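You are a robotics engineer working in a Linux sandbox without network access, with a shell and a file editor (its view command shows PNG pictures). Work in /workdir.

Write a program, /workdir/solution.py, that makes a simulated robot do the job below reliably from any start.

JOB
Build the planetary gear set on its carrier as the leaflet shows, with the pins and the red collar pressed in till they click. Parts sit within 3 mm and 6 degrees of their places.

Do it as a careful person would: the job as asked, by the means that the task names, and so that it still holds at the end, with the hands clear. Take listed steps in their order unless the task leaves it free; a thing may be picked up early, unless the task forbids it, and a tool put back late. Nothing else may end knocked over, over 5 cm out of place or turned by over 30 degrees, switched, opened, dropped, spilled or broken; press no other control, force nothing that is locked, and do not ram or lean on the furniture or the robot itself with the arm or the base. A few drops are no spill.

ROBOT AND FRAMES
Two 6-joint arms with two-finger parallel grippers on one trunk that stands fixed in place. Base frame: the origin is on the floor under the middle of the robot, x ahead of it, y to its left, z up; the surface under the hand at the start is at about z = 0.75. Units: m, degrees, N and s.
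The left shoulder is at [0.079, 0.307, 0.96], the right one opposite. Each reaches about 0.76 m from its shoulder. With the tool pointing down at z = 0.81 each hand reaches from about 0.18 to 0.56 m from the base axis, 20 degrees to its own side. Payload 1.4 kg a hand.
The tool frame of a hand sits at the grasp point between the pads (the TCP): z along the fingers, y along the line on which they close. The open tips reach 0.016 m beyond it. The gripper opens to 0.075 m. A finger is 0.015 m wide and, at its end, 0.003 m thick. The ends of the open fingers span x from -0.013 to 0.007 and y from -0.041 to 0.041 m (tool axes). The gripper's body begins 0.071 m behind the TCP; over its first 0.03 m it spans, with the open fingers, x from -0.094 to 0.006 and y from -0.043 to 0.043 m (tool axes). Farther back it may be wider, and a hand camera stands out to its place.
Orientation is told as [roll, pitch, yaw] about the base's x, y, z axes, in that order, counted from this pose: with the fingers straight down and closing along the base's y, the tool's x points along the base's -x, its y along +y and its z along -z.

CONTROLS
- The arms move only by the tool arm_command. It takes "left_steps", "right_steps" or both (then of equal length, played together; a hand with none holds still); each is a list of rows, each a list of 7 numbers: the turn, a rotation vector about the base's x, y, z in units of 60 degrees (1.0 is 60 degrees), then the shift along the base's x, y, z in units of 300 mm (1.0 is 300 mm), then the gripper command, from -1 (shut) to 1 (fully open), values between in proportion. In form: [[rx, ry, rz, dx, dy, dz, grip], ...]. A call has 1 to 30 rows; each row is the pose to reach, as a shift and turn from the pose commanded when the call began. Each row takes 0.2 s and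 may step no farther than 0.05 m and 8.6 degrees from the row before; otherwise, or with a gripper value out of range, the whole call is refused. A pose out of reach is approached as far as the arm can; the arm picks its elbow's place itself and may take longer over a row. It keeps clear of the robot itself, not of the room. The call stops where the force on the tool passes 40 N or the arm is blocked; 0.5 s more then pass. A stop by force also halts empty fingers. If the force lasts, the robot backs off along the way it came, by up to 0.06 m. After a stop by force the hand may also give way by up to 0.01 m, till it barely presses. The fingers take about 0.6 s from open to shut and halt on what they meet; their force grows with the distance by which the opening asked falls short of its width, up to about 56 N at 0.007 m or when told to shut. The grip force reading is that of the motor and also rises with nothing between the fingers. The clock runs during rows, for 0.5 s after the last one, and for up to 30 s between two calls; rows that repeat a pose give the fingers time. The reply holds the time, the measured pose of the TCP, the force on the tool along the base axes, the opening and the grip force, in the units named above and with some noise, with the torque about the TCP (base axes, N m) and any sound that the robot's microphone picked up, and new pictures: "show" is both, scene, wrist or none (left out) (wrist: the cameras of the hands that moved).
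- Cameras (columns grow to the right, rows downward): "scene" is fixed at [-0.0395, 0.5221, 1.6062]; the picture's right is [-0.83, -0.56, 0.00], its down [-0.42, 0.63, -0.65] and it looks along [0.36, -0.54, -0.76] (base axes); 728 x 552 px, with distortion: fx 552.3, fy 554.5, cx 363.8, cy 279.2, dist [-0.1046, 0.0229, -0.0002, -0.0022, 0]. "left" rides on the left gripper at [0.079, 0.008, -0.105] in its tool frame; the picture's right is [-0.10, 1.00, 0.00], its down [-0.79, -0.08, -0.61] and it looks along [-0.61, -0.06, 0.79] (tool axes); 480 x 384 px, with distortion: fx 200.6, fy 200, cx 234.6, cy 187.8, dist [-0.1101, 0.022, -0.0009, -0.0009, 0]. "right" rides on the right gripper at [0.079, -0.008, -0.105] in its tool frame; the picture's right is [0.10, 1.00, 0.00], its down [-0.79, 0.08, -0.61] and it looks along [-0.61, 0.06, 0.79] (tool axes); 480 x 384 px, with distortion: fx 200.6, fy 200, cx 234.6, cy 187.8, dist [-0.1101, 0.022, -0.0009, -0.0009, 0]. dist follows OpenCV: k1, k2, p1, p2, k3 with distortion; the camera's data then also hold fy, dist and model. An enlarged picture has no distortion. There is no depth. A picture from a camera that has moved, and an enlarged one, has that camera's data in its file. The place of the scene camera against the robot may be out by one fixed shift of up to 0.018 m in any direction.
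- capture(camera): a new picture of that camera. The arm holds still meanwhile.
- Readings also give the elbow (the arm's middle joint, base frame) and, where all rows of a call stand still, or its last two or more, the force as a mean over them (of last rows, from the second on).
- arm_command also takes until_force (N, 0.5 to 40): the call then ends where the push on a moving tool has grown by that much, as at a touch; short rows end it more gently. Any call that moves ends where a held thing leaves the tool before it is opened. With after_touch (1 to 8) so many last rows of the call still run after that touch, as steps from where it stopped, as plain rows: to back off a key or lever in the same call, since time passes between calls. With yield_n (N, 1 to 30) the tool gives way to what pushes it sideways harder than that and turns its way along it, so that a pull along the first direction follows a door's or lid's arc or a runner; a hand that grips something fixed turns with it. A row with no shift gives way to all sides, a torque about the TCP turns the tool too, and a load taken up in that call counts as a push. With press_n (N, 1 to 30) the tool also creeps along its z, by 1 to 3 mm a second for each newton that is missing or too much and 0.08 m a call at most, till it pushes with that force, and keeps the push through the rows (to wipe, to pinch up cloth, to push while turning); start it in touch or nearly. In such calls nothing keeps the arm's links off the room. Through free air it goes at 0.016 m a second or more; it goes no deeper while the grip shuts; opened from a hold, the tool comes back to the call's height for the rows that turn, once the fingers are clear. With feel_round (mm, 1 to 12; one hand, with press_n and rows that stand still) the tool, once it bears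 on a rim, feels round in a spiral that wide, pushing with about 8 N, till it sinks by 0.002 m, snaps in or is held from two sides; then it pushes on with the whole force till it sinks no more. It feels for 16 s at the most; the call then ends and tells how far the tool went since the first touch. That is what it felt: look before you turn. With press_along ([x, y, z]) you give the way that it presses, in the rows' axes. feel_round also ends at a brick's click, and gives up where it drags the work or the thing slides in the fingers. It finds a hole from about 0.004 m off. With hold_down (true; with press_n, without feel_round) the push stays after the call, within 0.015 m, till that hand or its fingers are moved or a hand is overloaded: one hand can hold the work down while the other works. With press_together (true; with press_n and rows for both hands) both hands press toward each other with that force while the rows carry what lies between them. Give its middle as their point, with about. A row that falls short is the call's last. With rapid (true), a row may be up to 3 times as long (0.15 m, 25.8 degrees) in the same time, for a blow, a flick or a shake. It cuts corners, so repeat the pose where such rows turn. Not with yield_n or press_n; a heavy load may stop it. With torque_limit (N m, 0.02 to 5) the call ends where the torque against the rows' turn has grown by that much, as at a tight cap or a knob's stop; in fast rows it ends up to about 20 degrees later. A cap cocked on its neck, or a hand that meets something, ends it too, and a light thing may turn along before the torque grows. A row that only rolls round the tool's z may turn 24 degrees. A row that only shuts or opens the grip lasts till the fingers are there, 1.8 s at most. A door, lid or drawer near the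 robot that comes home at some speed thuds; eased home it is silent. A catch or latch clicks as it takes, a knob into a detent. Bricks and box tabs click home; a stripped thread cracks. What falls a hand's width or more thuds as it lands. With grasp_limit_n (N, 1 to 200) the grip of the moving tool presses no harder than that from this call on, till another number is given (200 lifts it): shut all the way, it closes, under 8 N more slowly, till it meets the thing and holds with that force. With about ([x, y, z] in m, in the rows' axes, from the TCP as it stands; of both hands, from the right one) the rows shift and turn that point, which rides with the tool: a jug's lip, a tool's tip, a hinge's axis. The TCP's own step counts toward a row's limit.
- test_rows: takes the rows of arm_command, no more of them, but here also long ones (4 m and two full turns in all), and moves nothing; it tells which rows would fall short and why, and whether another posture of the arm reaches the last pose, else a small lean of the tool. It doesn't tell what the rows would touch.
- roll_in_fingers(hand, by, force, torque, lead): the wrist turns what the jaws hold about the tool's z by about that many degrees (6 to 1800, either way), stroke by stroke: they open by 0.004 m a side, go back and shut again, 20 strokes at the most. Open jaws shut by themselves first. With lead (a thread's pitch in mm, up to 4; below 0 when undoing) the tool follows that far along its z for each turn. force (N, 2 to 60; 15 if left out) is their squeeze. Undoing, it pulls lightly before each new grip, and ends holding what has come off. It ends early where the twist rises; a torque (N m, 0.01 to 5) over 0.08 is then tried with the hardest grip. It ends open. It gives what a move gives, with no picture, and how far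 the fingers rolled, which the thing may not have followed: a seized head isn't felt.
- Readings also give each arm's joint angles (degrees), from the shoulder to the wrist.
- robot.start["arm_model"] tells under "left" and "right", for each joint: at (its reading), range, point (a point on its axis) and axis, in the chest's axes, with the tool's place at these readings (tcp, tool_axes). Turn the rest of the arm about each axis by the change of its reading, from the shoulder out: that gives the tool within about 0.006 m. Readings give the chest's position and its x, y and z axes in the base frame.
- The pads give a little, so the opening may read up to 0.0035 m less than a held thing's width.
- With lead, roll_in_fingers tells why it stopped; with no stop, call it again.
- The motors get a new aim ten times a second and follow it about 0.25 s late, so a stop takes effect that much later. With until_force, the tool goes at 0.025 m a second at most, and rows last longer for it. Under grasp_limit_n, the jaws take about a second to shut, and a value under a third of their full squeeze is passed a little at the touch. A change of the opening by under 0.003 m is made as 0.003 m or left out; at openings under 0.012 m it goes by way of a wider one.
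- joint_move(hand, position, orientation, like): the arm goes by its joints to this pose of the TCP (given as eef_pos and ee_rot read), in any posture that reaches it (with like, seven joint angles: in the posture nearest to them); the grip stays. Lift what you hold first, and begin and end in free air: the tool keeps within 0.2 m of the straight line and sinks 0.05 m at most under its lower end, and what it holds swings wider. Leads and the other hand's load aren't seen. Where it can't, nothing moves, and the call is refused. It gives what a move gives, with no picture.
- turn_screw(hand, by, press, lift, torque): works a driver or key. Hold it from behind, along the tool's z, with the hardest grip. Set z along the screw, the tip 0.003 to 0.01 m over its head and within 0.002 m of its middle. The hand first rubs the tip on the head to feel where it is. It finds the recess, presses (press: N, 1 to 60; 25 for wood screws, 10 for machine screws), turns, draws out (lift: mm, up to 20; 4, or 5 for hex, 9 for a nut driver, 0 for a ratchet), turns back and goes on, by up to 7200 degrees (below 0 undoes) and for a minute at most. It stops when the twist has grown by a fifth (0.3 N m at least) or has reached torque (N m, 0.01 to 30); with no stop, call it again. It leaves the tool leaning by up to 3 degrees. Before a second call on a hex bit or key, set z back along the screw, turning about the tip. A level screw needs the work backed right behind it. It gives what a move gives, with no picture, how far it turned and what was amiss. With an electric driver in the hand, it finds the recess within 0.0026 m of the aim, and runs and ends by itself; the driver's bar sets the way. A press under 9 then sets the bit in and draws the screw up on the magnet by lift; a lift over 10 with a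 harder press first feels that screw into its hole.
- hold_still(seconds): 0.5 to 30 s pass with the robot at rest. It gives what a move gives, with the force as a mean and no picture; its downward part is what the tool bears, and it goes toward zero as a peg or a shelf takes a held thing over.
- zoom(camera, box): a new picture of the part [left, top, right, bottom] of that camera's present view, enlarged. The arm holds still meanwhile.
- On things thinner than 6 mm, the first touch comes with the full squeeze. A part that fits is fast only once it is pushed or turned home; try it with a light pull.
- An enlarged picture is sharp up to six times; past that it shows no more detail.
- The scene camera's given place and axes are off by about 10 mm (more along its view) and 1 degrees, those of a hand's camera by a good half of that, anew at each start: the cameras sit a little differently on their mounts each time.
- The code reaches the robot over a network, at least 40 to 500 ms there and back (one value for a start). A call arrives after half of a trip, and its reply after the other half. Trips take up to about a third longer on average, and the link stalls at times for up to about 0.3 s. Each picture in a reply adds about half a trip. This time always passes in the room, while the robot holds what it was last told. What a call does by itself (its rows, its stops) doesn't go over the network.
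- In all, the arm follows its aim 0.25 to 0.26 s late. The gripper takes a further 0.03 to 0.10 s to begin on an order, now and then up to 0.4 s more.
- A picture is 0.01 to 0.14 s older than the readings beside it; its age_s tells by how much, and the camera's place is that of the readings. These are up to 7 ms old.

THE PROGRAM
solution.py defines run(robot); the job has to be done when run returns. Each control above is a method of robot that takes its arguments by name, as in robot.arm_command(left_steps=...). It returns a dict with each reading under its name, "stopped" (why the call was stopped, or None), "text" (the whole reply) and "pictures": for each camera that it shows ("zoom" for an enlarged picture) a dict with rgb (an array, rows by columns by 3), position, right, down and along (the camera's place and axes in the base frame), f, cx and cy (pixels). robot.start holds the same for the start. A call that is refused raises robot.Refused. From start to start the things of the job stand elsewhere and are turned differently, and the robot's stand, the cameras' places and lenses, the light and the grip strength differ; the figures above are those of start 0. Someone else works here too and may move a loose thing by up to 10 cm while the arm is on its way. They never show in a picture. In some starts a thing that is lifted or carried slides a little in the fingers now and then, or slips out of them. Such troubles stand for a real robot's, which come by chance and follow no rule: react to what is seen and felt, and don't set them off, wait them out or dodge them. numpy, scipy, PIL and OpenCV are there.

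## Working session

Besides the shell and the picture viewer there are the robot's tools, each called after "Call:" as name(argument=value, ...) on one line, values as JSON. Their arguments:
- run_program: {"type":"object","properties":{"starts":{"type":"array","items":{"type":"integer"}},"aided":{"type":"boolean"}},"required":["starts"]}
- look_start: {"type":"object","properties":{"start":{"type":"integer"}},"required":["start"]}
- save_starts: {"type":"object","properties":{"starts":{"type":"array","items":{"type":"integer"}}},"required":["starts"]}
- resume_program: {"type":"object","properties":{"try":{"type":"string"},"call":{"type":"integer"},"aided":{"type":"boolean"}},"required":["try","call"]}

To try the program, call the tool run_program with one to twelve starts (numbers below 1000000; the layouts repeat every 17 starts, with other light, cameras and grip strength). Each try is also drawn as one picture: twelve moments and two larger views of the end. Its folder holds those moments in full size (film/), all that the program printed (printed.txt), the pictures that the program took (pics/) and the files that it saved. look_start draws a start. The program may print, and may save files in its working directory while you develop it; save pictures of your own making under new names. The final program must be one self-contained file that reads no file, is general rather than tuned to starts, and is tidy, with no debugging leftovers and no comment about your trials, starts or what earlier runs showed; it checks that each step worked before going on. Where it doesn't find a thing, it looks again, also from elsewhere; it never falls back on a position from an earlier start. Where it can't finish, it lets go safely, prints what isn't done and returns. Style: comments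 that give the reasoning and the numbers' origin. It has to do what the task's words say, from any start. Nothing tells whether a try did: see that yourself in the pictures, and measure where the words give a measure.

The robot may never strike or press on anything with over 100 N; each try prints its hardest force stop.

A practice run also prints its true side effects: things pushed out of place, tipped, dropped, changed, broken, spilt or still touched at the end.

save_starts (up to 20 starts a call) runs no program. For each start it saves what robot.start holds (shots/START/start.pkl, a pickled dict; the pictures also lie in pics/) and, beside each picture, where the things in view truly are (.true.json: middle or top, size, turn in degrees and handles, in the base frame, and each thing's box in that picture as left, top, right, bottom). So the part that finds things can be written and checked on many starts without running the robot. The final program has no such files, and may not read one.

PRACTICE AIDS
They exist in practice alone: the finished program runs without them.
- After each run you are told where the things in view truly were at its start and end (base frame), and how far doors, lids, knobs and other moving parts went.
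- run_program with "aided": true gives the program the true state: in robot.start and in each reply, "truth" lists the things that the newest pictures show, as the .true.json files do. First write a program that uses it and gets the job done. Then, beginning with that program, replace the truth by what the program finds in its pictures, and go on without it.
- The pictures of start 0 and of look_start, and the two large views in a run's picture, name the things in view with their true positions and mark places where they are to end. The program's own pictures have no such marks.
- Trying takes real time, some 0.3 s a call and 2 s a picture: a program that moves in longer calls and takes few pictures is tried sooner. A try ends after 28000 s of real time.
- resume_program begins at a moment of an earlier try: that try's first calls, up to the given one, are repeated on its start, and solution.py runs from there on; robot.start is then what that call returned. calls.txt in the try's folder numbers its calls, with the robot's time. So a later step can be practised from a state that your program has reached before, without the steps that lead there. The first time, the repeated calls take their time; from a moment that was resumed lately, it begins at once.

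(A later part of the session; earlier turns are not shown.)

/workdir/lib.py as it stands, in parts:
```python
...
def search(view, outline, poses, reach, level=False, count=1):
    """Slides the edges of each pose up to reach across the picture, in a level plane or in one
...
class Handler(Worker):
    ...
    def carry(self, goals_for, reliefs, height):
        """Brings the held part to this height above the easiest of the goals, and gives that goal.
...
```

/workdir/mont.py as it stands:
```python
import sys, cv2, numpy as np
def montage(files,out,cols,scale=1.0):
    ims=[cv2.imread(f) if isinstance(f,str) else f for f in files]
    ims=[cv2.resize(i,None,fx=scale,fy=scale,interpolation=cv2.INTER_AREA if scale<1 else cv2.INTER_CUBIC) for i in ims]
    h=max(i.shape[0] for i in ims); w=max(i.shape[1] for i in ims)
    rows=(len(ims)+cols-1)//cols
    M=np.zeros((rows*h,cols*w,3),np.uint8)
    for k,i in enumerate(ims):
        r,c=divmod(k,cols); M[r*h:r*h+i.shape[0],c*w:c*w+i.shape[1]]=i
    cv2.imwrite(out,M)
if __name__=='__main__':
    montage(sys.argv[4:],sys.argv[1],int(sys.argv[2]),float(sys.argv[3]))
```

```bash
cd /workdir && for r in 23 25 31 33; do echo "== $r"; ./lg 029_start$r 0 9999 | grep -E 'TROUBLE|STOPPED|FOUND' | cut -c1-110; done; ./lg 029_start23 0 9999 'travel|options' | grep -A32 'PICK.*star' | grep -E 'PICK|spot|gripped|sink (0|-1)|TROUBLE' | head -30
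```

```text
== 23
 228 TROUBLE the fingers could not get down to the pin
 463 TROUBLE the pin is not where it was
 466 FOUND pin [550.1 -99.3 755.0] pinion pin [554.0 -94.0 756.0] yaw 75.0 tilt 90
 587 STOPPED  4 (right hand): the arm was blocked
1006 STOPPED  9 (right hand): the held thing left the tool
1006 TROUBLE the ring gear slipped out of the fingers
1009 FOUND ring gear [463.2 -116.7 760.0] ring gear [467.0 -113.0 760.0] yaw -76.0 tilt 0
1046 STOPPED  3 (right hand): it sank and bears again, or is held from two sides
1073 TROUBLE the fingers missed the star plate
1095 TROUBLE the fingers missed the star plate
1118 TROUBLE the fingers missed the star plate
1159 STOPPED  3 (right hand): it sank and bears again, or is held from two sides
== 25
 102 TROUBLE the pin is not where it was
 105 FOUND pin [646.5 178.9 753.6] pinion pin [646.0 178.0 756.0] yaw -32.0 tilt 90
 340 STOPPED  4 (left hand): the arm was blocked
 617 TROUBLE the fingers missed the bearing
 852 TROUBLE the pinion does not go in
1134 TROUBLE the fingers missed the star plate
1155 TROUBLE the fingers missed the star plate
1177 TROUBLE the fingers missed the star plate
1200 TROUBLE the fingers missed the star plate
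1241 STOPPED  3 (left hand): it sank and bears again, or is held from two sides
== 31
 255 TROUBLE the pin is not where it was
 258 FOUND pin [457.0 131.8 755.5] pinion pin [463.0 129.0 756.0] yaw 79.0 tilt 90
 270 TROUBLE the pin is not where it was
 273 FOUND pin [429.1 38.6 755.4] planet pinion [385.0 98.0 760.0] yaw -3.0 tilt 0
 362 TROUBLE the fingers could not get down to the pin
 569 TROUBLE the pin is not where it was
 575 FOUND pin [467.1 139.7 756.0] pinion pin [472.0 138.0 756.0] yaw -171.0 tilt 90
 734 TROUBLE the pin does not go in
 842 TROUBLE the fingers could not get down to the bearing
 876 TROUBLE the fingers missed the bearing
 880 TROUBLE the bearing is not where it was
 885 FOUND bearing [220.2 -100.8 758.8] needle thrust bearing [224.0 -104.0 756.0] yaw -107.0 tilt 0
 902 TROUBLE the fingers could not get down to the bearing
 922 TROUBLE the fingers could not get down to the bearing
 940 TROUBLE the fingers could not get down to the bearing
 998 TROUBLE the centre gear is not where it was
1003 FOUND centre gear [250.8 -258.1 761.0] centre gear [254.0 -260.0 761.0] yaw 60.0 tilt 0
1248 STOPPED  3 (right hand): it sank and bears again, or is held from two sides
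1292 STOPPED  3 (right hand): it sank and bears again, or is held from two sides
== 33
 263 STOPPED  1 (left hand): the arm was blocked
 287 STOPPED  4 (left hand): the arm was blocked
 294 STOPPED  4 (left hand): the arm was blocked
 321 STOPPED  7 (left hand): the held thing left the tool
 321 TROUBLE the pin slipped out of the fingers
 324 FOUND pin [422.2 87.3 756.1] pinion pin [422.0 85.0 756.0] yaw 23.0 tilt 90
 414 TROUBLE the fingers could not get down to the pin
 444 STOPPED  30 (left hand): the force on the tool passed its limit at 44 N (the readings are from after the 
 444 TROUBLE something is in the way of the pin
 468 TROUBLE the pin is not where it was
 471 FOUND pin [465.8 -213.2 753.5] pinion pin [468.0 -213.0 756.0] yaw 44.0 tilt 90
 607 STOPPED  4 (left hand): the force on the tool passed its limit at 40 N (the readings are from after the s
 607 TROUBLE the left hand met something on its way
 609 TROUBLE the bearing slipped out of the fingers
 623 FOUND bearing [322.7 -167.3 759.6] needle thrust bearing [323.0 -169.0 758.0] yaw -98.0 tilt 23
 646 TROUBLE the fingers missed the bearing
 691 STOPPED  3 (left hand): it sank and bears again, or is held from two sides
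 896 STOPPED  3 (right hand): it sank and bears again, or is held from two sides
 943 STOPPED  3 (left hand): it sank and bears again, or is held from two sides
 988 STOPPED  3 (right hand): it sank and bears again, or is held from two sides
 990 STOPPED  3 (right hand): it sank and bears again, or is held from two sides
1036 STOPPED  3 (right hand): it sank and bears again, or is held from two sides
1058 PICK left star plate [346.5 51.7 777.7 -0.5 24.3 -0.1] 0.00
1060 spot star plate [9.3] [1.5 0.1 1.4 -0.1 -0.5 0.1] [350.6 51.6 764.1] star plate [355.0 56.0 764.0] yaw -45.0 tilt 0
1066 spot star plate [8.0] [-0.1 -0.5 -0.1 -0.0 -0.0 0.1] [352.1 51.7 765.5] star plate [355.0 56.0 764.0] yaw -45.0 tilt 0
1071    sink 0 [-0.9 -0.3 -0.1 -0.1 0.0 -0.1] [0.6 0.0 0.2] 56.20
1072 gripped 45.20 [-1.1 1.0 -0.4 0.1 -0.1 -0.1]
1073 TROUBLE the fingers missed the star plate
1077 spot star plate [8.9 8.1] [0.5 3.0 -1.1 0.1 1.1 0.4] [352.0 51.3 765.5] star plate [355.0 56.0 764.0] yaw -45.0 tilt 0
1079 PICK right star plate [352.8 50.0 778.0 90.1 24.8 1.3] 0.00
1082 spot star plate [8.1] [-0.5 -0.1 1.1 1.0 -0.7 -0.1] [352.5 54.2 764.4] star plate [355.0 56.0 764.0] yaw -45.0 tilt 0
1088 spot star plate [6.8] [0.0 -0.5 0.0 -0.2 0.0 -0.1] [351.9 54.1 765.5] star plate [355.0 56.0 764.0] yaw -45.0 tilt 0
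1093    sink 0 [0.1 0.2 -0.1 0.2 0.0 0.4] [-0.3 -0.2 0.8] 56.60
1094 gripped 44.50 [0.5 0.3 -0.2 0.2 -0.1 0.4]
1095 TROUBLE the fingers missed the star plate
1100 spot star plate [9.1 8.4] [-1.9 -1.5 -1.4 -0.8 -0.1 0.4] [352.0 53.6 765.5] star plate [354.0 57.0 764.0] yaw -44.0 tilt 0
1102 PICK left star plate [350.1 56.5 777.6 -89.6 25.1 -0.4] 0.00
1105 spot star plate [8.5] [0.9 -1.1 0.8 -0.6 -0.2 -0.2] [350.0 52.2 764.1] star plate [354.0 57.0 764.0] yaw -44.0 tilt 0
1111 spot star plate [7.6] [0.0 -0.0 -0.0 -0.0 -0.0 0.0] [350.9 51.1 764.9] star plate [354.0 57.0 764.0] yaw -44.0 tilt 0
1116    sink 0 [-1.2 0.5 -1.4 0.1 0.3 -0.0] [-0.3 1.0 0.7] 56.20
1117 gripped 45.60 [-0.3 -0.0 -1.2 0.1 0.0 0.1]
1118 TROUBLE the fingers missed the star plate
1123 spot star plate [8.9 8.0] [0.4 2.6 -0.6 0.6 0.8 0.8] [350.9 51.0 764.9] star plate [354.0 55.0 764.0] yaw -44.0 tilt 0
1125 PICK right star plate [351.8 46.4 777.4 91.1 34.8 1.0] 0.00
1128 spot star plate [7.9] [-0.4 -0.2 1.2 1.0 -0.4 -0.1] [351.4 53.6 764.3] star plate [354.0 55.0 764.0] yaw -44.0 tilt 0
1134 spot star plate [6.5] [-0.4 -0.1 -0.3 -0.2 -0.2 -0.2] [350.9 53.4 765.5] star plate [354.0 55.0 764.0] yaw -44.0 tilt 0
1139    sink 0 [-0.8 -0.2 0.6 0.3 0.1 0.0] [0.1 0.7 0.7] 55.40
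1140 gripped 41.70 [0.3 0.7 0.9 0.4 -0.0 -0.1]
```

```bash
cd /workdir && ./lg 029_start23 578 592 'options' ; echo; ./lg 029_start33 256 300 'options|held|carrier'; echo; ./lg 029_start33 432 448 'options';  echo; ./lg 029_start33 590 610 'options|sink'
```

```text
 578 push 20 [-3.3 -1.7 -0.4 -0.1 1.0 0.1] [0.3 0.1 23.8] False
 579 push 23 [-4.2 -1.9 -3.2 -0.2 1.4 0.2] [-0.1 -0.9 25.5] False
 581 held 1 0.54 [-0.1 0.1 1.9 -2.1 1.4 0.3] 10.50 pinion pin [512.0 -13.0 800.0] yaw -10.0 tilt 1
 581 carrier 0.98 173 [-0.7 -0.9 -2.3 0.0 0.4 0.1]
 581 miss [2.1 2.2 10.3] [-1.0 1.3 0.1] pinion pin [512.0 -13.0 800.0] yaw -10.0 tilt 1
 582 FEEL [[0.0002, -0.0001, -0.0008]]
 583 push 8 [-0.3 -1.1 3.5 3.6 -3.7 0.5] [0.8 -0.1 13.9] False
 584 push 12 [-1.5 -1.7 1.7 3.2 -2.9 0.5] [-2.8 -0.7 16.6] False
 585 push 16 [-2.2 -2.1 0.1 3.0 -2.5 0.5] [-0.8 -0.9 20.9] False
 586 push 20 [-3.8 -3.0 -3.3 2.6 -1.8 0.5] [-0.1 -0.1 26.2] False
 587 STOPPED  4 (right hand): the arm was blocked
 587 push 23 [1.2 1.0 6.6 3.6 -3.0 0.6] [-0.2 -1.2 5.2] False
 589 held 1 None None 10.50 pinion pin [515.0 -11.0 800.0] yaw -10.0 tilt 0
 589 carrier 0.95 181 [-1.2 -0.6 -3.3 -0.1 0.5 0.1]
 589 miss [4.9 4.0 10.2] [-0.9 0.8 0.2] pinion pin [515.0 -11.0 800.0] yaw -10.0 tilt 0
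 590 CARRY 0.35 [500.7 -20.6 806.6 7.1 27.1 0.2]
 591    travel right [-5.8 -7.8 -18.0 0.7 2.8 -0.1] [-0.4 1.4 -0.7]

 256 miss [-1.4 -0.8 8.4] [-3.3 0.1 0.2] pinion pin [459.0 -47.0 800.0] yaw 30.0 tilt 5
 257 FEEL [[0.0001, -0.0005, -0.0005]]
 258 push 8 [-0.5 0.8 2.3 -2.3 -2.7 -0.1] [-0.2 0.9 13.7] False
 259 push 12 [-1.1 1.2 1.1 -2.0 -2.2 0.1] [-1.9 1.5 18.9] False
 260 push 16 [-3.1 2.3 -1.1 -1.7 -1.6 0.1] [-1.5 2.0 21.7] False
 261 push 20 [-5.9 4.0 -7.8 -1.0 -0.5 0.1] [-3.2 3.6 26.3] False
 262 push 23 [-6.3 4.1 -8.4 -0.9 -0.4 -0.0] [-2.4 2.4 28.3] False
 263 STOPPED  1 (left hand): the arm was blocked
 264 miss [0.8 -2.1 8.7] [-6.0 -2.9 0.5] pinion pin [461.0 -47.0 800.0] yaw 31.0 tilt 7
 265 CARRY 0.38 [457.5 -37.5 805.1 -66.6 26.7 0.2]
 266    travel left [-4.4 6.3 -10.6 1.4 1.4 0.6] [-1.4 0.9 0.8]
 267 INSERT pin [0.0 35.0 -8.0]
 269    sink 26 [-4.8 8.6 -12.6 1.4 1.3 0.5] [-0.5 1.0 -0.7] 10.80
 270    sink 23 [-1.9 2.6 -4.7 1.0 0.8 0.0] [-0.6 0.7 -0.4] 10.80
 271    sink 20 [-0.8 1.0 -2.0 0.7 0.3 0.1] [-0.6 -0.1 -0.7] 10.80
 273    sink 17 [-2.1 -4.1 -3.9 0.4 0.1 -0.6] [1.3 -1.0 -1.4] 10.80
 274    sink 15 [-1.4 -2.1 -1.3 0.1 0.0 -0.2] [0.9 -0.2 0.3] 10.80
 275    sink 13 [-0.5 -1.2 0.7 0.1 0.0 -0.1] [-0.1 -0.4 -0.4] 10.80
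 277    sink 11 [0.4 0.2 -0.6 -0.0 0.1 -0.2] [0.7 -1.0 0.1] 10.80
 278    sink 9 [-0.0 0.1 0.6 -0.1 0.1 -0.2] [0.5 -0.3 0.2] 10.80
 279    sink 7 [-0.0 0.1 2.5 -0.1 0.1 -0.2] [-0.6 0.2 0.6] 10.80
 280    sink 5 [0.1 -0.4 3.6 -0.5 0.1 -0.3] [0.1 -1.1 1.5] 10.80
 281    sink 3 [0.0 -0.6 4.7 -0.5 0.1 -0.4] [-1.0 0.4 1.6] 10.80
 282    sink 1 [0.1 -0.5 5.9 -0.6 0.0 -0.1] [-1.4 0.3 3.8] 10.80
 282 reached 6.94 entry 8
 283 push 8 [-0.5 0.5 2.6 -0.3 0.2 0.0] [-3.8 1.8 10.3] False
 284 push 12 [-1.1 0.8 0.8 -0.3 0.2 -0.1] [-0.7 0.6 15.8] False
 285 push 16 [-2.6 1.9 -0.5 0.0 0.7 -0.1] [-1.2 0.6 17.8] False
 286 push 20 [-4.7 3.6 -3.6 0.4 1.2 0.1] [-1.5 0.8 21.4] False
 287 STOPPED  4 (left hand): the arm was blocked
 287 push 23 [-0.7 -1.4 3.1 -0.9 0.3 -0.1] [-0.3 1.6 4.4] False
 289 miss [-0.9 2.0 3.5] [-0.8 0.3 0.2] pinion pin [459.0 -43.0 794.0] yaw 31.0 tilt 8
 290 FEEL [[0.0003, -0.0004, -0.0011]]
 291 push 8 [-0.4 1.2 -0.6 -1.6 -0.5 -1.1] [-1.7 1.5 13.9] False
 292 push 12 [-1.8 1.8 -2.2 -1.3 0.1 -1.1] [-3.5 0.5 17.2] False
 293 push 16 [-2.8 2.8 -3.7 -0.9 0.5 -1.0] [-3.3 2.5 22.6] False
 294 STOPPED  4 (left hand): the arm was blocked
 294 TEXT heard: snap
 294 push 20 [-0.1 -1.8 0.7 -2.1 0.0 -1.3] [-1.1 2.3 5.3] True
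 296 miss [-0.3 0.5 1.4] [-0.9 0.0 -0.3] pinion pin [460.0 -44.0 792.0] yaw 32.0 tilt 5
 300    travel left [-7.5 5.6 -13.0 2.0 1.2 0.5] [0.6 -1.1 0.6]

 432    sink 0 [0.7 -0.6 1.4 -0.2 -0.4 0.3] [0.4 0.4 2.4] 28.10
 433 gripped 10.30 [0.6 -0.4 1.5 -0.2 -0.4 0.3]
 434 lifted 10.30 [1.0 -0.7 -0.6] [4.8 -0.0 8.2]
 434 CARRY 33.86 [465.8 61.3 764.6 -105.0 55.4 0.0]
 436    travel left [0.8 0.1 2.7 0.3 -0.4 -0.1] [0.1 1.0 0.9]
 437 held 1 None None 10.30 pinion pin [461.0 41.0 792.0] yaw -40.0 tilt 91
 437 held 25 0.52 [0.8 -7.6 -7.6 -82.1 21.6 -0.2] 10.30 pinion pin [461.0 41.0 792.0] yaw -40.0 tilt 91
 437 CARRY 25.25 [421.7 36.5 768.6 75.0 -29.5 -0.0]
 439    travel left [0.2 3.0 -0.6 -0.2 0.4 0.1] [-0.6 0.5 -0.3]
 440 held 1 None None 10.30 pinion pin [420.0 33.0 778.0] yaw 78.0 tilt 176
 440 held 25 0.89 [4.2 6.9 15.0 -82.0 22.3 -5.6] 10.30 pinion pin [420.0 33.0 778.0] yaw 78.0 tilt 176
 440 CARRY 36.40 [464.7 54.1 763.2 -105.0 55.7 0.0]
 442    travel left [-1.0 0.6 0.3 0.3 0.3 0.1] [-0.9 -0.6 -0.3]
 443 held 1 None None 10.30 pinion pin [458.0 34.0 788.0] yaw -26.0 tilt 91
 443 held 25 0.51 [4.1 -8.2 13.8 74.4 -18.9 5.9] 10.30 pinion pin [458.0 34.0 788.0] yaw -26.0 tilt 91
 444 STOPPED  30 (left hand): the force on the tool passed its limit at 44 N (the readings are from after the stop)
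 444    sink 26 [35.9 9.1 51.1 54.9 7.4 1.4] [1.9 0.5 1.5] 10.30
 444 touched 77.12
 444 TROUBLE something is in the way of the pin
 445 CARRY 43.92 [451.7 -200.9 780.4 -45.0 42.3 0.1]
 447    travel left [7.2 -0.3 0.9 1.9 -2.5 -3.3] [1.4 -2.2 0.2]

 590 PICK left bearing [314.9 -143.0 774.8 -82.3 38.5 -0.6] 0.00
 592    travel left [-0.5 1.5 -8.6 0.8 0.6 0.5] [1.3 -0.1 0.0]
 593 spot bearing [9.1] [-0.4 -0.8 0.3 1.0 -0.3 -2.8] [316.1 -153.3 761.8] needle thrust bearing [315.0 -151.0 761.0] yaw -89.0 tilt 18
 599 spot bearing [8.3] [0.2 -0.0 -0.3 0.5 0.1 0.4] [315.7 -154.1 762.0] needle thrust bearing [315.0 -151.0 761.0] yaw -89.0 tilt 18
 605 gripped 35.50 [-2.5 -0.7 -0.0 0.2 0.5 -0.5]
 606 lifted 35.00 [0.4 -6.5 -14.7] [1.9 0.2 17.5]
 606 CARRY 21.46 [447.3 -77.3 793.7 -8.1 54.7 -0.3]
 607 STOPPED  4 (left hand): the force on the tool passed its limit at 40 N (the readings are from after the stop)
 607    travel left [-134.8 -68.2 -71.2 16.9 13.8 -75.1] [-1.6 0.2 2.2]
 607 TROUBLE the left hand met something on its way
 608 CARRY 14.68 [470.6 -230.8 761.7 -45.0 54.7 -0.3]
 609 TROUBLE the bearing slipped out of the fingers
```

```bash
cd /workdir && cat > o19.py <<'E'
import sys,glob,os
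from mont import montage
F=[]
for a in sys.argv[3:]:
    r,ns=a.split(':')
    for n in ns.split(','): F+=glob.glob(f'runs/{r}/d/{int(n):04d}_*.jpg')
if os.path.exists('v/a.png'): os.remove('v/a.png')
montage(F,'v/a.png',int(sys.argv[1]),float(sys.argv[2]))
E
mv o19.py mm.py; ./lg 029_start31 820 965 'options|travel|sink [1-9]'; ls runs/029_start33/d | sed -n '/05[89]/p'; ./lg 029_start25 595 640 'options|travel|sink [1-9]'
```

```text
 820 reached 7.85 entry 8
 821 push 8 [0.1 -0.4 2.4 -0.5 -0.4 0.0] [-2.7 3.3 9.5] False
 822 TEXT heard: snap
 822 push 12 [-0.2 -0.0 -1.8 -0.3 -0.2 0.1] [-0.5 -0.2 12.7] True
 824 held 1 None None 10.70 pinion pin [410.0 -65.0 792.0] yaw -54.0 tilt 1
 824 carrier 0.91 231 [-1.6 0.1 -1.6 -0.1 0.5 -0.5]
 824 miss [0.2 2.3 1.5] [-0.8 -0.6 -0.0] pinion pin [410.0 -65.0 792.0] yaw -54.0 tilt 1
 830 spot bearing [9.5 8.7] [0.8 -3.1 2.4 -2.2 0.6 -0.9] [237.8 -86.2 761.9] needle thrust bearing [242.0 -89.0 763.0] yaw -89.0 tilt 27
 832 PICK left bearing [243.2 -78.0 775.9 -129.8 40.8 17.8] 0.00
 835 spot bearing [6.1] [0.7 -1.1 1.3 0.3 -3.6 4.2] [238.7 -89.2 764.3] needle thrust bearing [242.0 -89.0 763.0] yaw -89.0 tilt 27
 841 spot bearing [7.0] [-1.5 0.5 0.2 0.0 -2.1 0.1] [239.3 -90.4 765.6] needle thrust bearing [242.0 -89.0 763.0] yaw -89.0 tilt 27
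 842 TEXT left hand out of reach, approached as far as the arm can: row 5 (row 5: the arm would meet the robot's body; short by 0.003 m and 1.0 degrees)
 842 TROUBLE the fingers could not get down to the bearing
 846 spot bearing [9.9 9.1] [0.7 0.5 -1.6 -2.5 4.9 -1.2] [237.7 -89.8 765.8] needle thrust bearing [242.0 -89.0 763.0] yaw -89.0 tilt 27
 850 spot bearing [9.6 8.8] [-0.1 5.0 -0.2 2.1 -3.4 1.0] [238.6 -89.2 764.2] needle thrust bearing [242.0 -89.0 763.0] yaw -89.0 tilt 27
 852 TEXT right hand would fall short: row 7 (row 7: the arm would meet the robot's body; short by 0.005 m and 0.0 degrees; no clear posture reaches the last pose from he
 852 barred right 15.78 [243.2 -91.1 777.8 148.8 27.4 -13.5] 0.00
 856 spot bearing [9.9 8.9] [0.2 -5.0 0.3 -2.0 1.2 -1.0] [238.4 -84.3 764.0] needle thrust bearing [242.0 -89.0 763.0] yaw -89.0 tilt 27
 858 PICK left bearing [244.6 -83.3 778.1 -156.7 28.2 12.7] 0.00
 861 spot bearing [6.1] [-0.6 -0.8 1.4 0.2 0.1 2.1] [238.6 -89.2 764.3] needle thrust bearing [242.0 -89.0 763.0] yaw -89.0 tilt 27
 867 spot bearing [5.3] [-0.2 -0.1 0.6 0.2 -2.6 2.6] [238.0 -90.0 765.7] needle thrust bearing [242.0 -89.0 763.0] yaw -89.0 tilt 27
 872    sink 0 [0.1 -0.5 3.7 0.1 -0.3 0.0] [0.0 -0.5 -0.1] 48.70
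 873    sink 0 [0.0 -0.4 3.7 0.1 -0.3 0.1] [-0.3 1.4 0.6] 48.70
 874 TEXT left hand out of reach, approached as far as the arm can: row 2 (row 2: the arm would meet the robot's body; short by 0.003 m and 0.0 degrees)
 874    sink -1 [-0.0 -0.3 4.5 0.1 -0.3 0.0] [-1.3 1.3 0.3] 48.70
 875 gripped 0.00 [-0.0 -0.3 3.5 0.1 -0.3 0.0]
 876 TROUBLE the fingers missed the bearing
 880 spot bearing [0.0 0.0] None [237.7 -90.2 766.3] needle thrust bearing [224.0 -104.0 756.0] yaw -107.0 tilt 0
 880 TROUBLE the bearing is not where it was
 885 FOUND bearing [220.2 -100.8 758.8] needle thrust bearing [224.0 -104.0 756.0] yaw -107.0 tilt 0
 889 spot bearing [10.0 9.2] [0.3 -3.8 -0.9 1.0 -0.1 -0.0] [220.2 -100.8 758.8] needle thrust bearing [224.0 -104.0 756.0] yaw -107.0 tilt 0
 891 PICK left bearing [221.4 -99.1 770.3 -97.5 26.1 -1.1] 0.00
 894 spot bearing [9.6] [-1.0 0.0 0.1 0.1 -0.5 0.2] [220.4 -104.6 757.9] needle thrust bearing [224.0 -104.0 756.0] yaw -107.0 tilt 0
 900 spot bearing [9.6] [-0.5 -0.4 0.2 0.0 0.2 -0.3] [219.4 -104.6 758.0] needle thrust bearing [224.0 -104.0 756.0] yaw -107.0 tilt 0
 902 TROUBLE the fingers could not get down to the bearing
 907 spot bearing [8.7 7.9] [2.0 5.1 -2.1 2.3 0.3 -0.3] [218.9 -105.1 758.2] needle thrust bearing [224.0 -104.0 756.0] yaw -107.0 tilt 0
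 909 TEXT right hand would fall short: row 7 (row 7: the arm would meet the robot's body; short by 0.007 m and 0.0 degrees; no clear posture reaches the last pose from he
 909 barred right 14.35 [223.2 -105.3 768.5 112.2 26.8 0.6] 0.00
 911 PICK right bearing [221.9 -105.7 768.5 97.2 26.6 1.1] 0.00
 914 spot bearing [9.6] [-0.7 1.2 0.6 -0.4 -0.4 -0.0] [220.9 -100.1 756.1] needle thrust bearing [224.0 -104.0 756.0] yaw -107.0 tilt 0
 920 spot bearing [9.4] [-0.5 0.6 0.2 0.1 -0.1 -0.1] [220.2 -98.9 756.7] needle thrust bearing [224.0 -104.0 756.0] yaw -107.0 tilt 0
 922 TROUBLE the fingers could not get down to the bearing
 925 spot bearing [9.3 8.5] [1.1 -1.4 -0.7 -1.3 -0.3 0.1] [219.7 -98.3 756.9] needle thrust bearing [224.0 -104.0 756.0] yaw -107.0 tilt 0
 927 TEXT right hand would fall short: row 7 (row 7: the arm would meet the robot's body; short by 0.006 m and 0.0 degrees; no clear posture reaches the last pose from he
 927 barred right 17.24 [223.5 -105.9 768.6 112.1 30.1 0.5] 0.00
 929 PICK right bearing [228.4 -109.5 766.6 127.1 50.2 0.4] 0.00
 932 spot bearing [9.5] [-1.2 -0.3 0.6 1.1 -0.3 -0.2] [220.8 -99.6 756.2] needle thrust bearing [224.0 -104.0 756.0] yaw -107.0 tilt 0
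 938 spot bearing [9.3] [0.0 0.5 0.2 0.0 -0.1 -0.0] [219.6 -99.9 756.8] needle thrust bearing [224.0 -104.0 756.0] yaw -107.0 tilt 0
 940 TROUBLE the fingers could not get down to the bearing
 946 spot bearing [10.0 9.2] [1.3 -4.6 0.2 -1.4 2.1 0.0] [219.6 -99.4 757.0] needle thrust bearing [224.0 -104.0 756.0] yaw -107.0 tilt 0
 948 PICK left bearing [227.8 -101.3 769.3 -158.1 32.2 -0.4] 0.00
 951 spot bearing [9.1] [-1.4 -0.8 0.9 -0.3 -1.2 0.5] [221.0 -103.9 757.2] needle thrust bearing [224.0 -104.0 756.0] yaw -107.0 tilt 0
 957 spot bearing [9.6] [-0.2 -0.0 0.1 -0.0 -0.0 0.0] [219.6 -104.7 758.1] needle thrust bearing [224.0 -104.0 756.0] yaw -107.0 tilt 0
 962    sink 0 [-0.1 -0.3 2.3 -0.2 -0.2 0.0] [-0.2 -0.3 0.1] 48.60
 963    sink 0 [-0.2 -0.2 2.3 -0.2 -0.2 -0.0] [-0.1 -0.3 1.1] 48.60
 964 TEXT left hand out of reach, approached as far as the arm can: row 3 (row 3: the arm would meet the robot's body; short by 0.003 m and 0.0 degrees)
 964    sink -1 [-0.2 -0.2 3.3 -0.2 -0.2 -0.0] [0.2 -0.2 0.4] 48.60
 965 gripped 31.10 [-0.3 -0.7 1.5 -0.3 -0.2 -0.0]
0581.pkl
0581_sight.jpg
0588.pkl
0588_spot.jpg
0593.pkl
0593_spot.jpg
0599.pkl
0599_spot.jpg
 595 held 1 1.00 [0.0 -0.1 -0.1 0.2 0.4 -0.0] 10.90 pinion pin [546.0 -30.0 792.0] yaw 114.0 tilt 2
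 595 carrier 0.96 200 [-1.6 0.3 -2.8 -0.2 0.3 0.2]
 595 miss [0.3 0.1 0.2] [0.4 0.0 -0.3] pinion pin [546.0 -30.0 792.0] yaw 114.0 tilt 2
 600 spot bearing [10.0 9.2] [0.3 -0.1 -0.4 5.5 -6.2 0.4] [352.4 -87.1 763.3] needle thrust bearing [355.0 -88.0 764.0] yaw -90.0 tilt 0
 602 PICK right bearing [346.9 -91.8 774.5 37.8 33.5 -0.1] 0.00
 604 spot bearing [10.0] [2.2 1.9 1.8 -4.4 6.1 0.7] [352.5 -87.4 762.9] needle thrust bearing [355.0 -88.0 764.0] yaw -90.0 tilt 0
 610 spot bearing [9.9] [-0.0 -0.3 -0.3 0.1 0.3 0.1] [354.9 -85.3 764.8] needle thrust bearing [355.0 -88.0 764.0] yaw -90.0 tilt 0
 615    sink 0 [0.1 0.5 0.1 -0.5 0.0 0.3] [-1.2 -0.6 1.0] 48.80
 616 gripped 42.10 [0.6 -0.3 -0.2 -0.5 0.0 0.2]
 617 TROUBLE the fingers missed the bearing
 621 spot bearing [10.0 9.2] [-1.3 -4.0 -0.4 -1.9 0.9 -0.1] [354.9 -85.6 764.5] needle thrust bearing [355.0 -88.0 764.0] yaw -90.0 tilt 0
 623 PICK left bearing [351.6 -84.5 776.5 -66.4 25.8 -0.9] 0.00
 626 spot bearing [10.0] [-0.6 -1.2 0.7 0.4 -0.4 0.1] [353.7 -89.6 764.0] needle thrust bearing [355.0 -88.0 764.0] yaw -90.0 tilt 0
 632 spot bearing [9.2] [0.2 0.1 0.2 -0.1 -0.1 0.1] [353.0 -90.8 764.8] needle thrust bearing [355.0 -88.0 764.0] yaw -90.0 tilt 0
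 637    sink 0 [-0.3 -0.1 -1.3 -0.0 -0.2 -0.2] [0.0 1.3 0.0] 48.40
 638 gripped 32.00 [-0.2 -0.3 -1.1 -0.0 -0.2 -0.3]
 639 lifted 32.00 [0.7 -0.1 -0.6] [1.1 -0.0 14.3]
 639 CARRY 14.19 [505.3 -26.6 795.4 -37.8 25.1 0.1]
```

```bash
cd /workdir && python3 mm.py 4 0.45 029_start31:830,846,835,841 029_start33:588,593,599,437 029_start25:600,604,610,621
```

```text
(no output)
```

View /workdir/v/a.png

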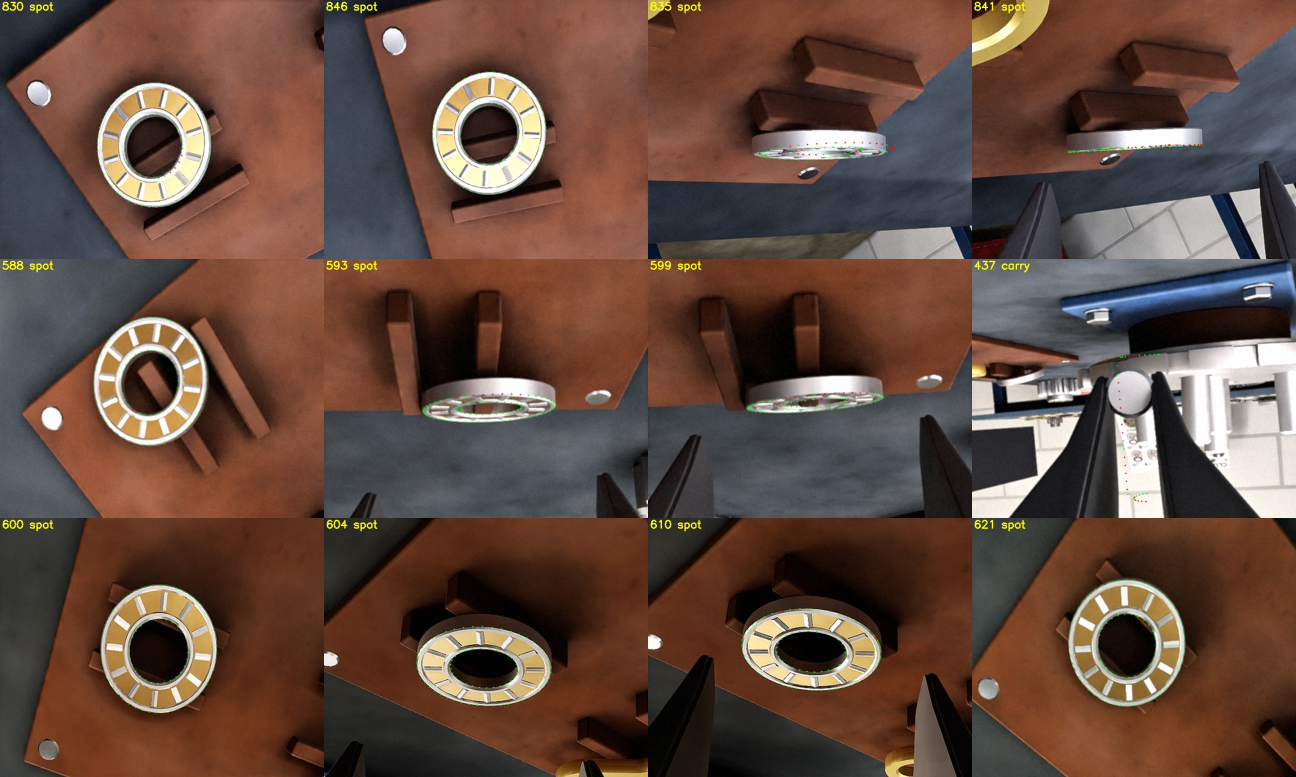

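```bash
cd /workdir && cat > st.py <<'E'
import sys,glob,re
# per insertion summary
for f in sorted(glob.glob('runs/%s*/log.txt'%sys.argv[1])):
    out=[];cur=None
    for l in open(f):
        w=l.split()
        if len(w)<2: continue
        if w[1]=='CARRY': carry=re.findall(r'-?\d+\.\d+',l)
        if w[1]=='INSERT':
            cur=[w[0],w[2][:4],'y%.0f l%.0f'%(float(carry[4]),float(carry[5]))];out.append(cur)
        elif cur is not None:
            if w[1]=='push' and 'True' in l: cur.append('SNAP%s'%w[2])
            elif w[1]=='FEEL': cur.append('feel')
            elif w[1]=='miss':
                m=re.findall(r'-?\d+\.\d+',l);cur.append('(%s %s %s|%s)'%(m[0],m[1],m[2],l.split()[-1]))
            elif w[1]=='TROUBLE': cur.append('!'+' '.join(w[3:7]));cur=None
            elif w[1] in('PICK','options'): cur=None
    print(f.split('/')[1])
    for c in out:
        if len(sys.argv)<3 or re.search(sys.argv[2],c[1]): print('  ',' '.join(c))
E
python3 st.py 029 'pin$|coll'
```

```text
029_start0
   188 pin y23 l20 SNAP12 (-1.5 -0.7 1.3|1)
   314 pin y-68 l25 SNAP12 (-0.6 1.5 1.6|2)
   391 pin y8 l20 SNAP12 (-0.8 0.1 0.5|0)
029_start19
   152 pin y-23 l26 SNAP12 (-0.9 -0.5 1.1|1)
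   234 pin y22 l20 (0.3 2.3 8.3|1) feel (1.6 2.5 8.3|2)
   266 pin y22 l20 SNAP12 (-0.2 -0.5 0.5|0)
   345 pin y-68 l25 SNAP12 (-0.0 -0.2 0.1|1)
029_start20
   175 pin y37 l35 SNAP12 (-0.7 -0.3 0.4|2)
   261 pin y-38 l35 SNAP12 (-0.1 -0.8 -0.4|1)
029_start23
   190 pin y-23 l25 SNAP12 (-0.2 0.3 0.3|1)
   322 pin y-83 l25 SNAP12 (-0.8 0.5 6.9|2)
   435 pin y-8 l30 SNAP12 (0.3 -0.4 0.1|2)
   559 pin y67 l25 (2.1 2.2 10.3|1) feel (4.9 4.0 10.2|0)
   593 pin y7 l27 SNAP12 (-0.9 -0.2 0.8|0)
   1189 coll y-38 l25 SNAP20 (0.8 -1.1 -0.9|0)
029_start25
   198 pin y22 l21 SNAP12 (0.4 0.2 -0.4|1)
   313 pin y-67 l25 (1.8 -2.2 9.5|0) feel (5.2 -4.1 8.4|1)
   346 pin y-8 l25 SNAP12 (-0.7 -0.4 0.8|0)
   463 pin y67 l25 SNAP12 (0.2 0.4 -0.2|1)
   577 pin y8 l25 SNAP12 (0.3 0.1 0.2|2)
   1269 coll y38 l20 SNAP16 (0.1 0.8 -0.7|0)
029_start28
   155 pin y-22 l25 SNAP12 (-1.4 0.6 1.1|2)
   233 pin y-68 l25 SNAP12 (-0.5 1.3 0.5|1)
   388 pin y8 l20 SNAP12 (-0.9 -0.1 0.8|0)
029_start31
   192 pin y23 l20 (2.0 1.0 8.9|1) feel (2.7 1.4 8.6|1)
   225 pin y23 l20 SNAP12 (-1.3 -0.4 0.7|0)
   422 pin y-37 l25 SNAP12 (-1.1 0.8 1.0|2)
   536 pin y68 l20 SNAP12 (-0.2 -1.2 1.0|1)
   633 pin y-67 l20 (-0.5 0.0 7.1|1) feel (1.5 -0.2 10.8|1)
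   669 pin y-94 l18 (0.4 5.2 6.6|0) feel (1.0 4.1 6.5|1)
   702 pin y-95 l20 (-0.4 -2.0 1.1|8) feel (-0.3 -2.0 0.4|8) !pin does not go
   775 pin y-67 l20 (0.4 -1.6 9.9|1) feel (0.7 -2.3 9.9|1)
   807 pin y-67 l19 SNAP12 (0.2 2.3 1.5|1)
   1363 coll y38 l20 SNAP20 (0.2 0.0 -0.4|0)
029_start33
   155 pin y-22 l25 SNAP12 (-2.7 1.4 3.1|5)
   233 pin y-67 l25 (-1.4 -0.8 8.4|5) feel (0.8 -2.1 8.7|7)
   267 pin y-67 l27 (-0.9 2.0 3.5|8) feel SNAP20 (-0.3 0.5 1.4|5)
   383 pin y23 l20 SNAP12 (-1.4 -0.2 1.4|2)
   563 pin y7 l26 SNAP12 (-0.8 -0.4 1.0|1)
   1063 coll y22 l5 SNAP20 (0.6 0.3 -1.5|1)
```

```bash
cd /workdir && s(){ ./lg 029_start$1 $2 $3 'options|travel|carrier|sink (2|1[57])' | cut -c1-130; echo; }; s 19 238 256; s 23 566 577; s 25 320 334; s 31 199 213; grep -h 'planet carrier' runs/029_start{19,23,25,31}/log.txt | grep -o 'planet carrier.*' | sort | uniq -c
```

```text
 239 held 1 1.00 [-0.0 0.0 -0.3 -0.1 0.6 0.0] 10.40 pinion pin [497.0 -80.0 813.0] yaw -88.0 tilt 1
 242    sink 13 [-0.1 -0.6 1.1 0.3 0.1 -0.2] [-1.5 -0.2 0.2] 10.40
 243 held 1 1.00 [-0.1 0.1 -0.2 -0.0 0.4 0.0] 10.40 pinion pin [496.0 -80.0 806.0] yaw -88.0 tilt 1
 244    sink 11 [0.2 2.0 -1.1 0.2 0.2 0.0] [0.4 -0.4 -0.5] 10.40
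 245    sink 9 [-0.3 1.7 -0.5 0.2 0.1 -0.0] [1.9 1.3 1.2] 10.40
 246    sink 7 [-0.4 1.6 1.4 0.3 -0.1 -0.0] [0.6 0.2 0.8] 10.40
 247    sink 5 [-0.4 1.7 3.3 0.3 -0.1 0.1] [0.0 0.6 3.5] 10.40
 247 reached 8.31 entry 8
 248 push 8 [-1.5 1.5 7.0 0.4 -0.1 0.3] [-1.1 -1.0 10.5] False
 249 push 12 [-2.3 1.5 6.2 0.5 -0.0 0.4] [-1.8 -0.3 14.9] False
 250 push 16 [-2.8 1.6 5.7 0.5 0.2 0.4] [-1.1 -0.2 20.2] False
 251 push 20 [-3.3 1.1 5.2 0.5 0.4 0.5] [-3.1 -2.1 23.4] False
 252 push 23 [-5.7 -0.3 1.0 0.3 1.2 0.4] [-2.2 -1.4 26.3] False
 254 held 1 0.98 [0.1 -0.1 0.2 0.2 -0.5 -0.1] 10.40 pinion pin [496.0 -78.0 800.0] yaw -88.0 tilt 1
 254 miss [0.3 2.3 8.3] [1.3 -0.5 0.1] pinion pin [496.0 -78.0 800.0] yaw -88.0 tilt 1
 255 FEEL [[-0.0001, -0.0003, -0.0002]]
 256 push 8 [-0.2 -0.6 6.1 1.4 -1.2 0.0] [-2.5 -1.9 13.6] False

 567    sink 13 [-0.6 0.5 0.1 0.4 0.0 -0.1] [-0.7 -0.8 0.4] 10.50
 568 held 1 0.70 [0.1 -0.1 -0.2 -0.7 -0.1 -0.0] 10.50 pinion pin [509.0 -12.0 805.0] yaw -10.0 tilt 1
 569    sink 11 [-1.5 1.6 -1.7 -0.1 -0.3 0.1] [0.9 1.8 -0.6] 10.50
 570    sink 9 [-1.3 1.4 0.1 -0.1 -0.3 0.1] [0.7 0.8 -0.4] 10.50
 571    sink 7 [-0.7 0.7 1.3 -0.1 -0.3 0.1] [-0.4 -0.5 0.5] 10.50
 572    sink 5 [-0.6 0.6 3.1 -0.0 -0.3 0.1] [-1.1 -0.9 0.8] 10.50
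 573    sink 3 [1.6 0.9 4.6 0.4 -0.6 0.1] [0.0 0.2 1.6] 10.50
 574    sink 1 [1.7 0.7 6.4 0.4 -0.5 0.0] [-1.0 0.0 5.0] 10.50
 574 reached 7.35 entry 8
 575 push 8 [0.9 0.2 5.0 0.2 -0.1 0.1] [0.3 0.3 11.8] False
 576 push 12 [0.1 -0.3 3.7 0.2 0.0 0.0] [-3.9 -1.3 16.0] False
 577 push 16 [-1.0 -0.4 2.4 0.2 0.5 0.2] [0.9 -0.3 20.4] False

 321    sink 13 [0.3 0.0 0.8 0.2 0.0 -0.1] [-0.9 0.3 -0.9] 10.50
 322 held 1 0.85 [-0.0 0.0 0.0 -0.0 0.2 0.0] 10.50 pinion pin [512.0 4.0 805.0] yaw 58.0 tilt 1
 323    sink 11 [0.6 -0.9 -0.0 -0.1 0.0 -0.2] [0.4 0.1 -0.3] 10.50
 324    sink 9 [0.4 -0.8 -0.1 -0.1 -0.1 -0.2] [2.1 -0.7 1.0] 10.50
 325    sink 7 [0.1 -0.8 1.7 -0.3 -0.4 -0.2] [1.3 -1.1 3.1] 10.50
 326    sink 5 [0.0 -0.7 3.5 -0.4 -0.5 -0.2] [0.4 0.1 1.7] 10.50
 327    sink 3 [0.1 -0.7 5.4 -0.4 -0.5 -0.1] [-0.1 0.8 3.0] 10.50
 327 reached 8.37 entry 8
 328 push 8 [-0.4 0.4 6.1 0.0 -0.3 -0.1] [-0.6 1.6 13.1] False
 329 push 12 [-0.8 0.6 5.3 0.0 -0.3 -0.0] [-0.1 1.6 16.5] False
 330 push 16 [-1.5 0.6 4.4 0.2 -0.1 -0.1] [0.5 0.8 20.6] False
 331 push 20 [-3.9 2.1 1.9 0.6 0.5 -0.0] [-2.1 2.2 23.8] False
 332 push 23 [-4.9 2.7 -0.6 0.9 1.0 -0.1] [-0.9 1.2 27.2] False
 334 held 1 0.74 [-0.2 -0.1 1.2 2.9 3.4 -0.1] 10.50 pinion pin [512.0 3.0 800.0] yaw 57.0 tilt 0
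 334 miss [1.8 -2.2 9.5] [2.5 3.4 -0.1] pinion pin [512.0 3.0 800.0] yaw 57.0 tilt 0

 200    sink 13 [-0.4 -0.2 0.2 0.0 0.1 -0.1] [-1.0 -0.3 -0.6] 10.60
 201 held 1 0.91 [-0.0 0.0 -0.2 -0.2 0.5 0.0] 10.60 pinion pin [445.0 -30.0 804.0] yaw -87.0 tilt 1
 202    sink 11 [1.9 0.6 1.4 0.1 -0.1 -0.2] [0.4 0.6 0.1] 10.60
 203    sink 9 [-0.1 -0.7 -0.3 0.0 0.1 -0.2] [1.6 0.4 -0.8] 10.60
 204    sink 7 [0.2 -0.5 1.3 0.1 -0.0 -0.3] [-0.6 -0.2 -0.1] 10.60
 205    sink 5 [1.9 0.6 3.0 0.3 -0.3 -0.3] [0.8 -1.0 -0.1] 10.60
 206    sink 3 [1.9 0.6 4.6 0.3 -0.4 -0.3] [-0.2 0.6 4.1] 10.60
 206 reached 7.58 entry 8
 207 push 8 [1.0 0.1 5.9 0.3 -0.2 -0.2] [-0.1 -0.5 11.6] False
 208 push 12 [0.3 -0.2 4.9 0.4 -0.4 -0.1] [-2.3 -1.0 15.1] False
 209 push 16 [-0.2 -0.7 4.1 0.1 -0.1 -0.1] [-2.7 -1.5 19.7] False
 210 push 20 [-1.8 -1.0 3.4 0.0 0.4 -0.0] [-2.3 -1.5 23.8] False
 211 push 23 [-3.8 -2.1 0.6 -0.2 0.7 -0.0] [-1.8 -0.7 25.8] False
 213 held 1 0.88 [0.0 -0.1 0.3 0.0 -0.4 -0.0] 10.60 pinion pin [448.0 -28.0 800.0] yaw -87.0 tilt 1
 213 miss [2.0 1.0 8.9] [0.5 -1.1 -0.2] pinion pin [448.0 -28.0 800.0] yaw -87.0 tilt 1

      1 planet carrier [410.0 -30.0 786.0] yaw -90.0 tilt 0
     12 planet carrier [460.0 -80.0 786.0] yaw -90.0 tilt 0
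      4 planet carrier [510.0 -30.0 786.0] yaw -90.0 tilt 0
      2 planet carrier [510.0 20.0 786.0] yaw -90.0 tilt 0
```

```bash
cd /workdir && sed -n '254,258p' runs/029_start19/calls.txt | cut -c1-400; grep -n 'feel' runs/029_start31/calls.txt | cut -c1-60,300-420 | head; python3 - <<'E'
import glob,re
for f in sorted(glob.glob('runs/02[6-9]*/log.txt')):
    L=open(f).read().split('\n');name=''
    for i,l in enumerate(L):
        if ' INSERT ' in l: name=l.split()[2]
        if ' reached ' in l and 'lowest' not in l:
            r=float(l.split()[2]);p=[]
            for m in L[i+1:i+8]:
                if ' push ' in m: p.append('%.1f/%.0f%s'%(r-float(re.findall(r'-?\d+\.\d+',m)[2]),float(re.findall(r'-?\d+\.\d+',m)[8]),'*' if 'True' in m else ''))
                elif 'TEXT' not in m and 'STOP' not in m: break
            c=[float(x) for x in re.findall(r'-?\d+\.\d+',L[i-1].split('[')[1])[:2]]
            print(f[5:17],name,'%.1f'%r,'ctl %.1f'%(c[0]**2+c[1]**2)**.5,' '.join(p))
E
```

```text
254 581.8 s zoom
255 599.0 s arm_command
256 600.7 s arm_command
257 602.3 s arm_command
258 604.0 s arm_command
026_start0/l pin 8.5 ctl 1.2 2.1/12 3.2/16 4.6/19 6.6/24 8.4/26
026_start0/l pin 5.4 ctl 0.9 3.5/13 8.1/14*
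026_start0/l pin 6.9 ctl 0.5 3.9/11 8.8/12*
026_start0/l pin 5.5 ctl 0.3 4.1/13 7.6/13*
026_start2/l pin 6.3 ctl 0.3 2.4/12 9.1/14*
026_start2/l pin 6.3 ctl 0.6 3.5/12 8.0/14*
026_start2/l pin 5.8 ctl 0.9 4.1/9 8.4/14*
026_start2/l pin 8.2 ctl 1.4 1.3/16 1.9/17 2.1/22 4.1/26 8.5/28
026_start2/l pin 5.5 ctl 1.0 3.2/12 7.1/16*
026_start5/l pin 6.8 ctl 1.0 3.1/13 9.8/14*
026_start5/l pin 6.9 ctl 0.6 5.5/11 10.1/14*
026_start5/l pin 5.5 ctl 1.4 4.2/12 8.9/13*
026_start5/l pin 5.5 ctl 0.6 4.1/10 8.5/14*
026_start5/l collar 7.5 ctl 0.8 8.8/9 9.4/14 11.1/17 14.1/20*
026_start6/l pin 9.7 ctl 1.7 1.3/12 2.2/16 3.1/21 4.1/25 10.2/25
026_start6/l pin 7.0 ctl 0.6 4.0/10 7.5/13*
026_start6/l pin 9.2 ctl 1.1 2.6/12 4.4/15 5.5/18 7.5/22 9.1/26
026_start6/l pin 6.9 ctl 1.2 5.1/9 10.1/13*
026_start6/l pin 9.6 ctl 1.1 5.6/11 9.5/16*
026_start6/l pin 7.0 ctl 1.0 4.1/11 7.8/16*
029_start0/l pin 7.5 ctl 0.3 5.0/11 9.5/11*
029_start0/l pin 7.0 ctl 0.2 4.4/11 9.1/14*
029_start0/l pin 5.4 ctl 0.6 4.1/11 7.8/13*
029_start19/ pin 8.2 ctl 0.4 5.9/10 10.4/12*
029_start19/ pin 8.3 ctl 1.7 1.3/10 2.1/15 2.6/20 3.1/23 7.3/26
029_start19/ pin 5.7 ctl 1.7 3.7/12 7.1/13*
029_start19/ pin 5.8 ctl 0.4 3.5/11 8.3/12*
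029_start20/ pin 6.2 ctl 1.4 3.8/11 9.0/13*
029_start20/ pin 5.5 ctl 0.8 4.2/11 8.6/12*
029_start23/ pin 6.9 ctl 0.6 3.8/12 8.2/14*
029_start23/ pin 8.8 ctl 0.7 4.8/11 9.9/13*
029_start23/ pin 6.2 ctl 0.2 3.3/10 8.7/13*
029_start23/ pin 7.3 ctl 1.8 2.3/12 3.6/16 4.9/20 7.8/24 10.6/26
029_start23/ pin 5.8 ctl 1.2 4.0/10 9.2/10*
029_start23/ collar 0.9 ctl 0.5 1.8/8 2.5/13 3.7/17 5.3/20*
029_start25/ pin 5.6 ctl 0.1 3.7/9 8.3/12*
029_start25/ pin 8.4 ctl 0.7 2.3/13 3.1/16 4.0/21 6.5/24 9.0/27
029_start25/ pin 6.8 ctl 0.3 4.2/10 9.1/13*
029_start25/ pin 6.7 ctl 1.3 5.6/12 9.3/15*
029_start25/ pin 6.1 ctl 0.0 4.1/10 9.0/12*
029_start25/ collar 0.7 ctl 0.6 1.9/10 3.7/12 5.5/17*
029_start28/ pin 7.0 ctl 0.9 5.3/11 10.0/14*
029_start28/ pin 6.8 ctl 0.4 5.2/10 10.7/12*
029_start28/ pin 6.7 ctl 0.4 4.9/10 10.1/13*
029_start31/ pin 7.6 ctl 2.0 1.7/12 2.7/15 3.5/20 4.2/24 7.0/26
029_start31/ pin 6.2 ctl 0.8 3.7/10 8.3/13*
029_start31/ pin 6.7 ctl 0.4 4.4/12 8.6/16*
029_start31/ pin 7.1 ctl 0.8 5.4/12 9.4/15*
029_start31/ pin 9.3 ctl 1.4 2.1/14 3.6/14 4.6/19 7.0/23 8.4/28
029_start31/ pin 6.3 ctl 0.5 1.9/10 3.2/16 4.1/19 6.3/23 7.3/26
029_start31/ pin 2.8 ctl 1.4 2.7/11 3.7/14 5.3/17 6.7/20 9.2/24
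029_start31/ pin 9.1 ctl 2.7 2.4/12 3.6/16 4.1/21 6.8/23 10.1/26
029_start31/ pin 7.8 ctl 1.7 5.4/10 9.7/13*
029_start31/ collar 0.3 ctl 0.7 1.7/10 2.6/13 3.4/18 6.3/20*
029_start33/ pin 10.9 ctl 0.8 5.9/13 10.3/15*
029_start33/ pin 5.6 ctl 1.3 1.7/10 3.4/14 4.6/18 6.8/23 11.1/24
029_start33/ pin 6.9 ctl 0.5 4.3/10 6.1/16 7.4/18 10.5/21 3.8/4
029_start33/ pin 6.3 ctl 0.4 4.0/11 8.3/16*
029_start33/ pin 6.2 ctl 0.5 4.1/12 8.0/13*
029_start33/ collar 0.8 ctl 1.0 2.0/10 3.3/12 4.6/16 5.9/20*
```

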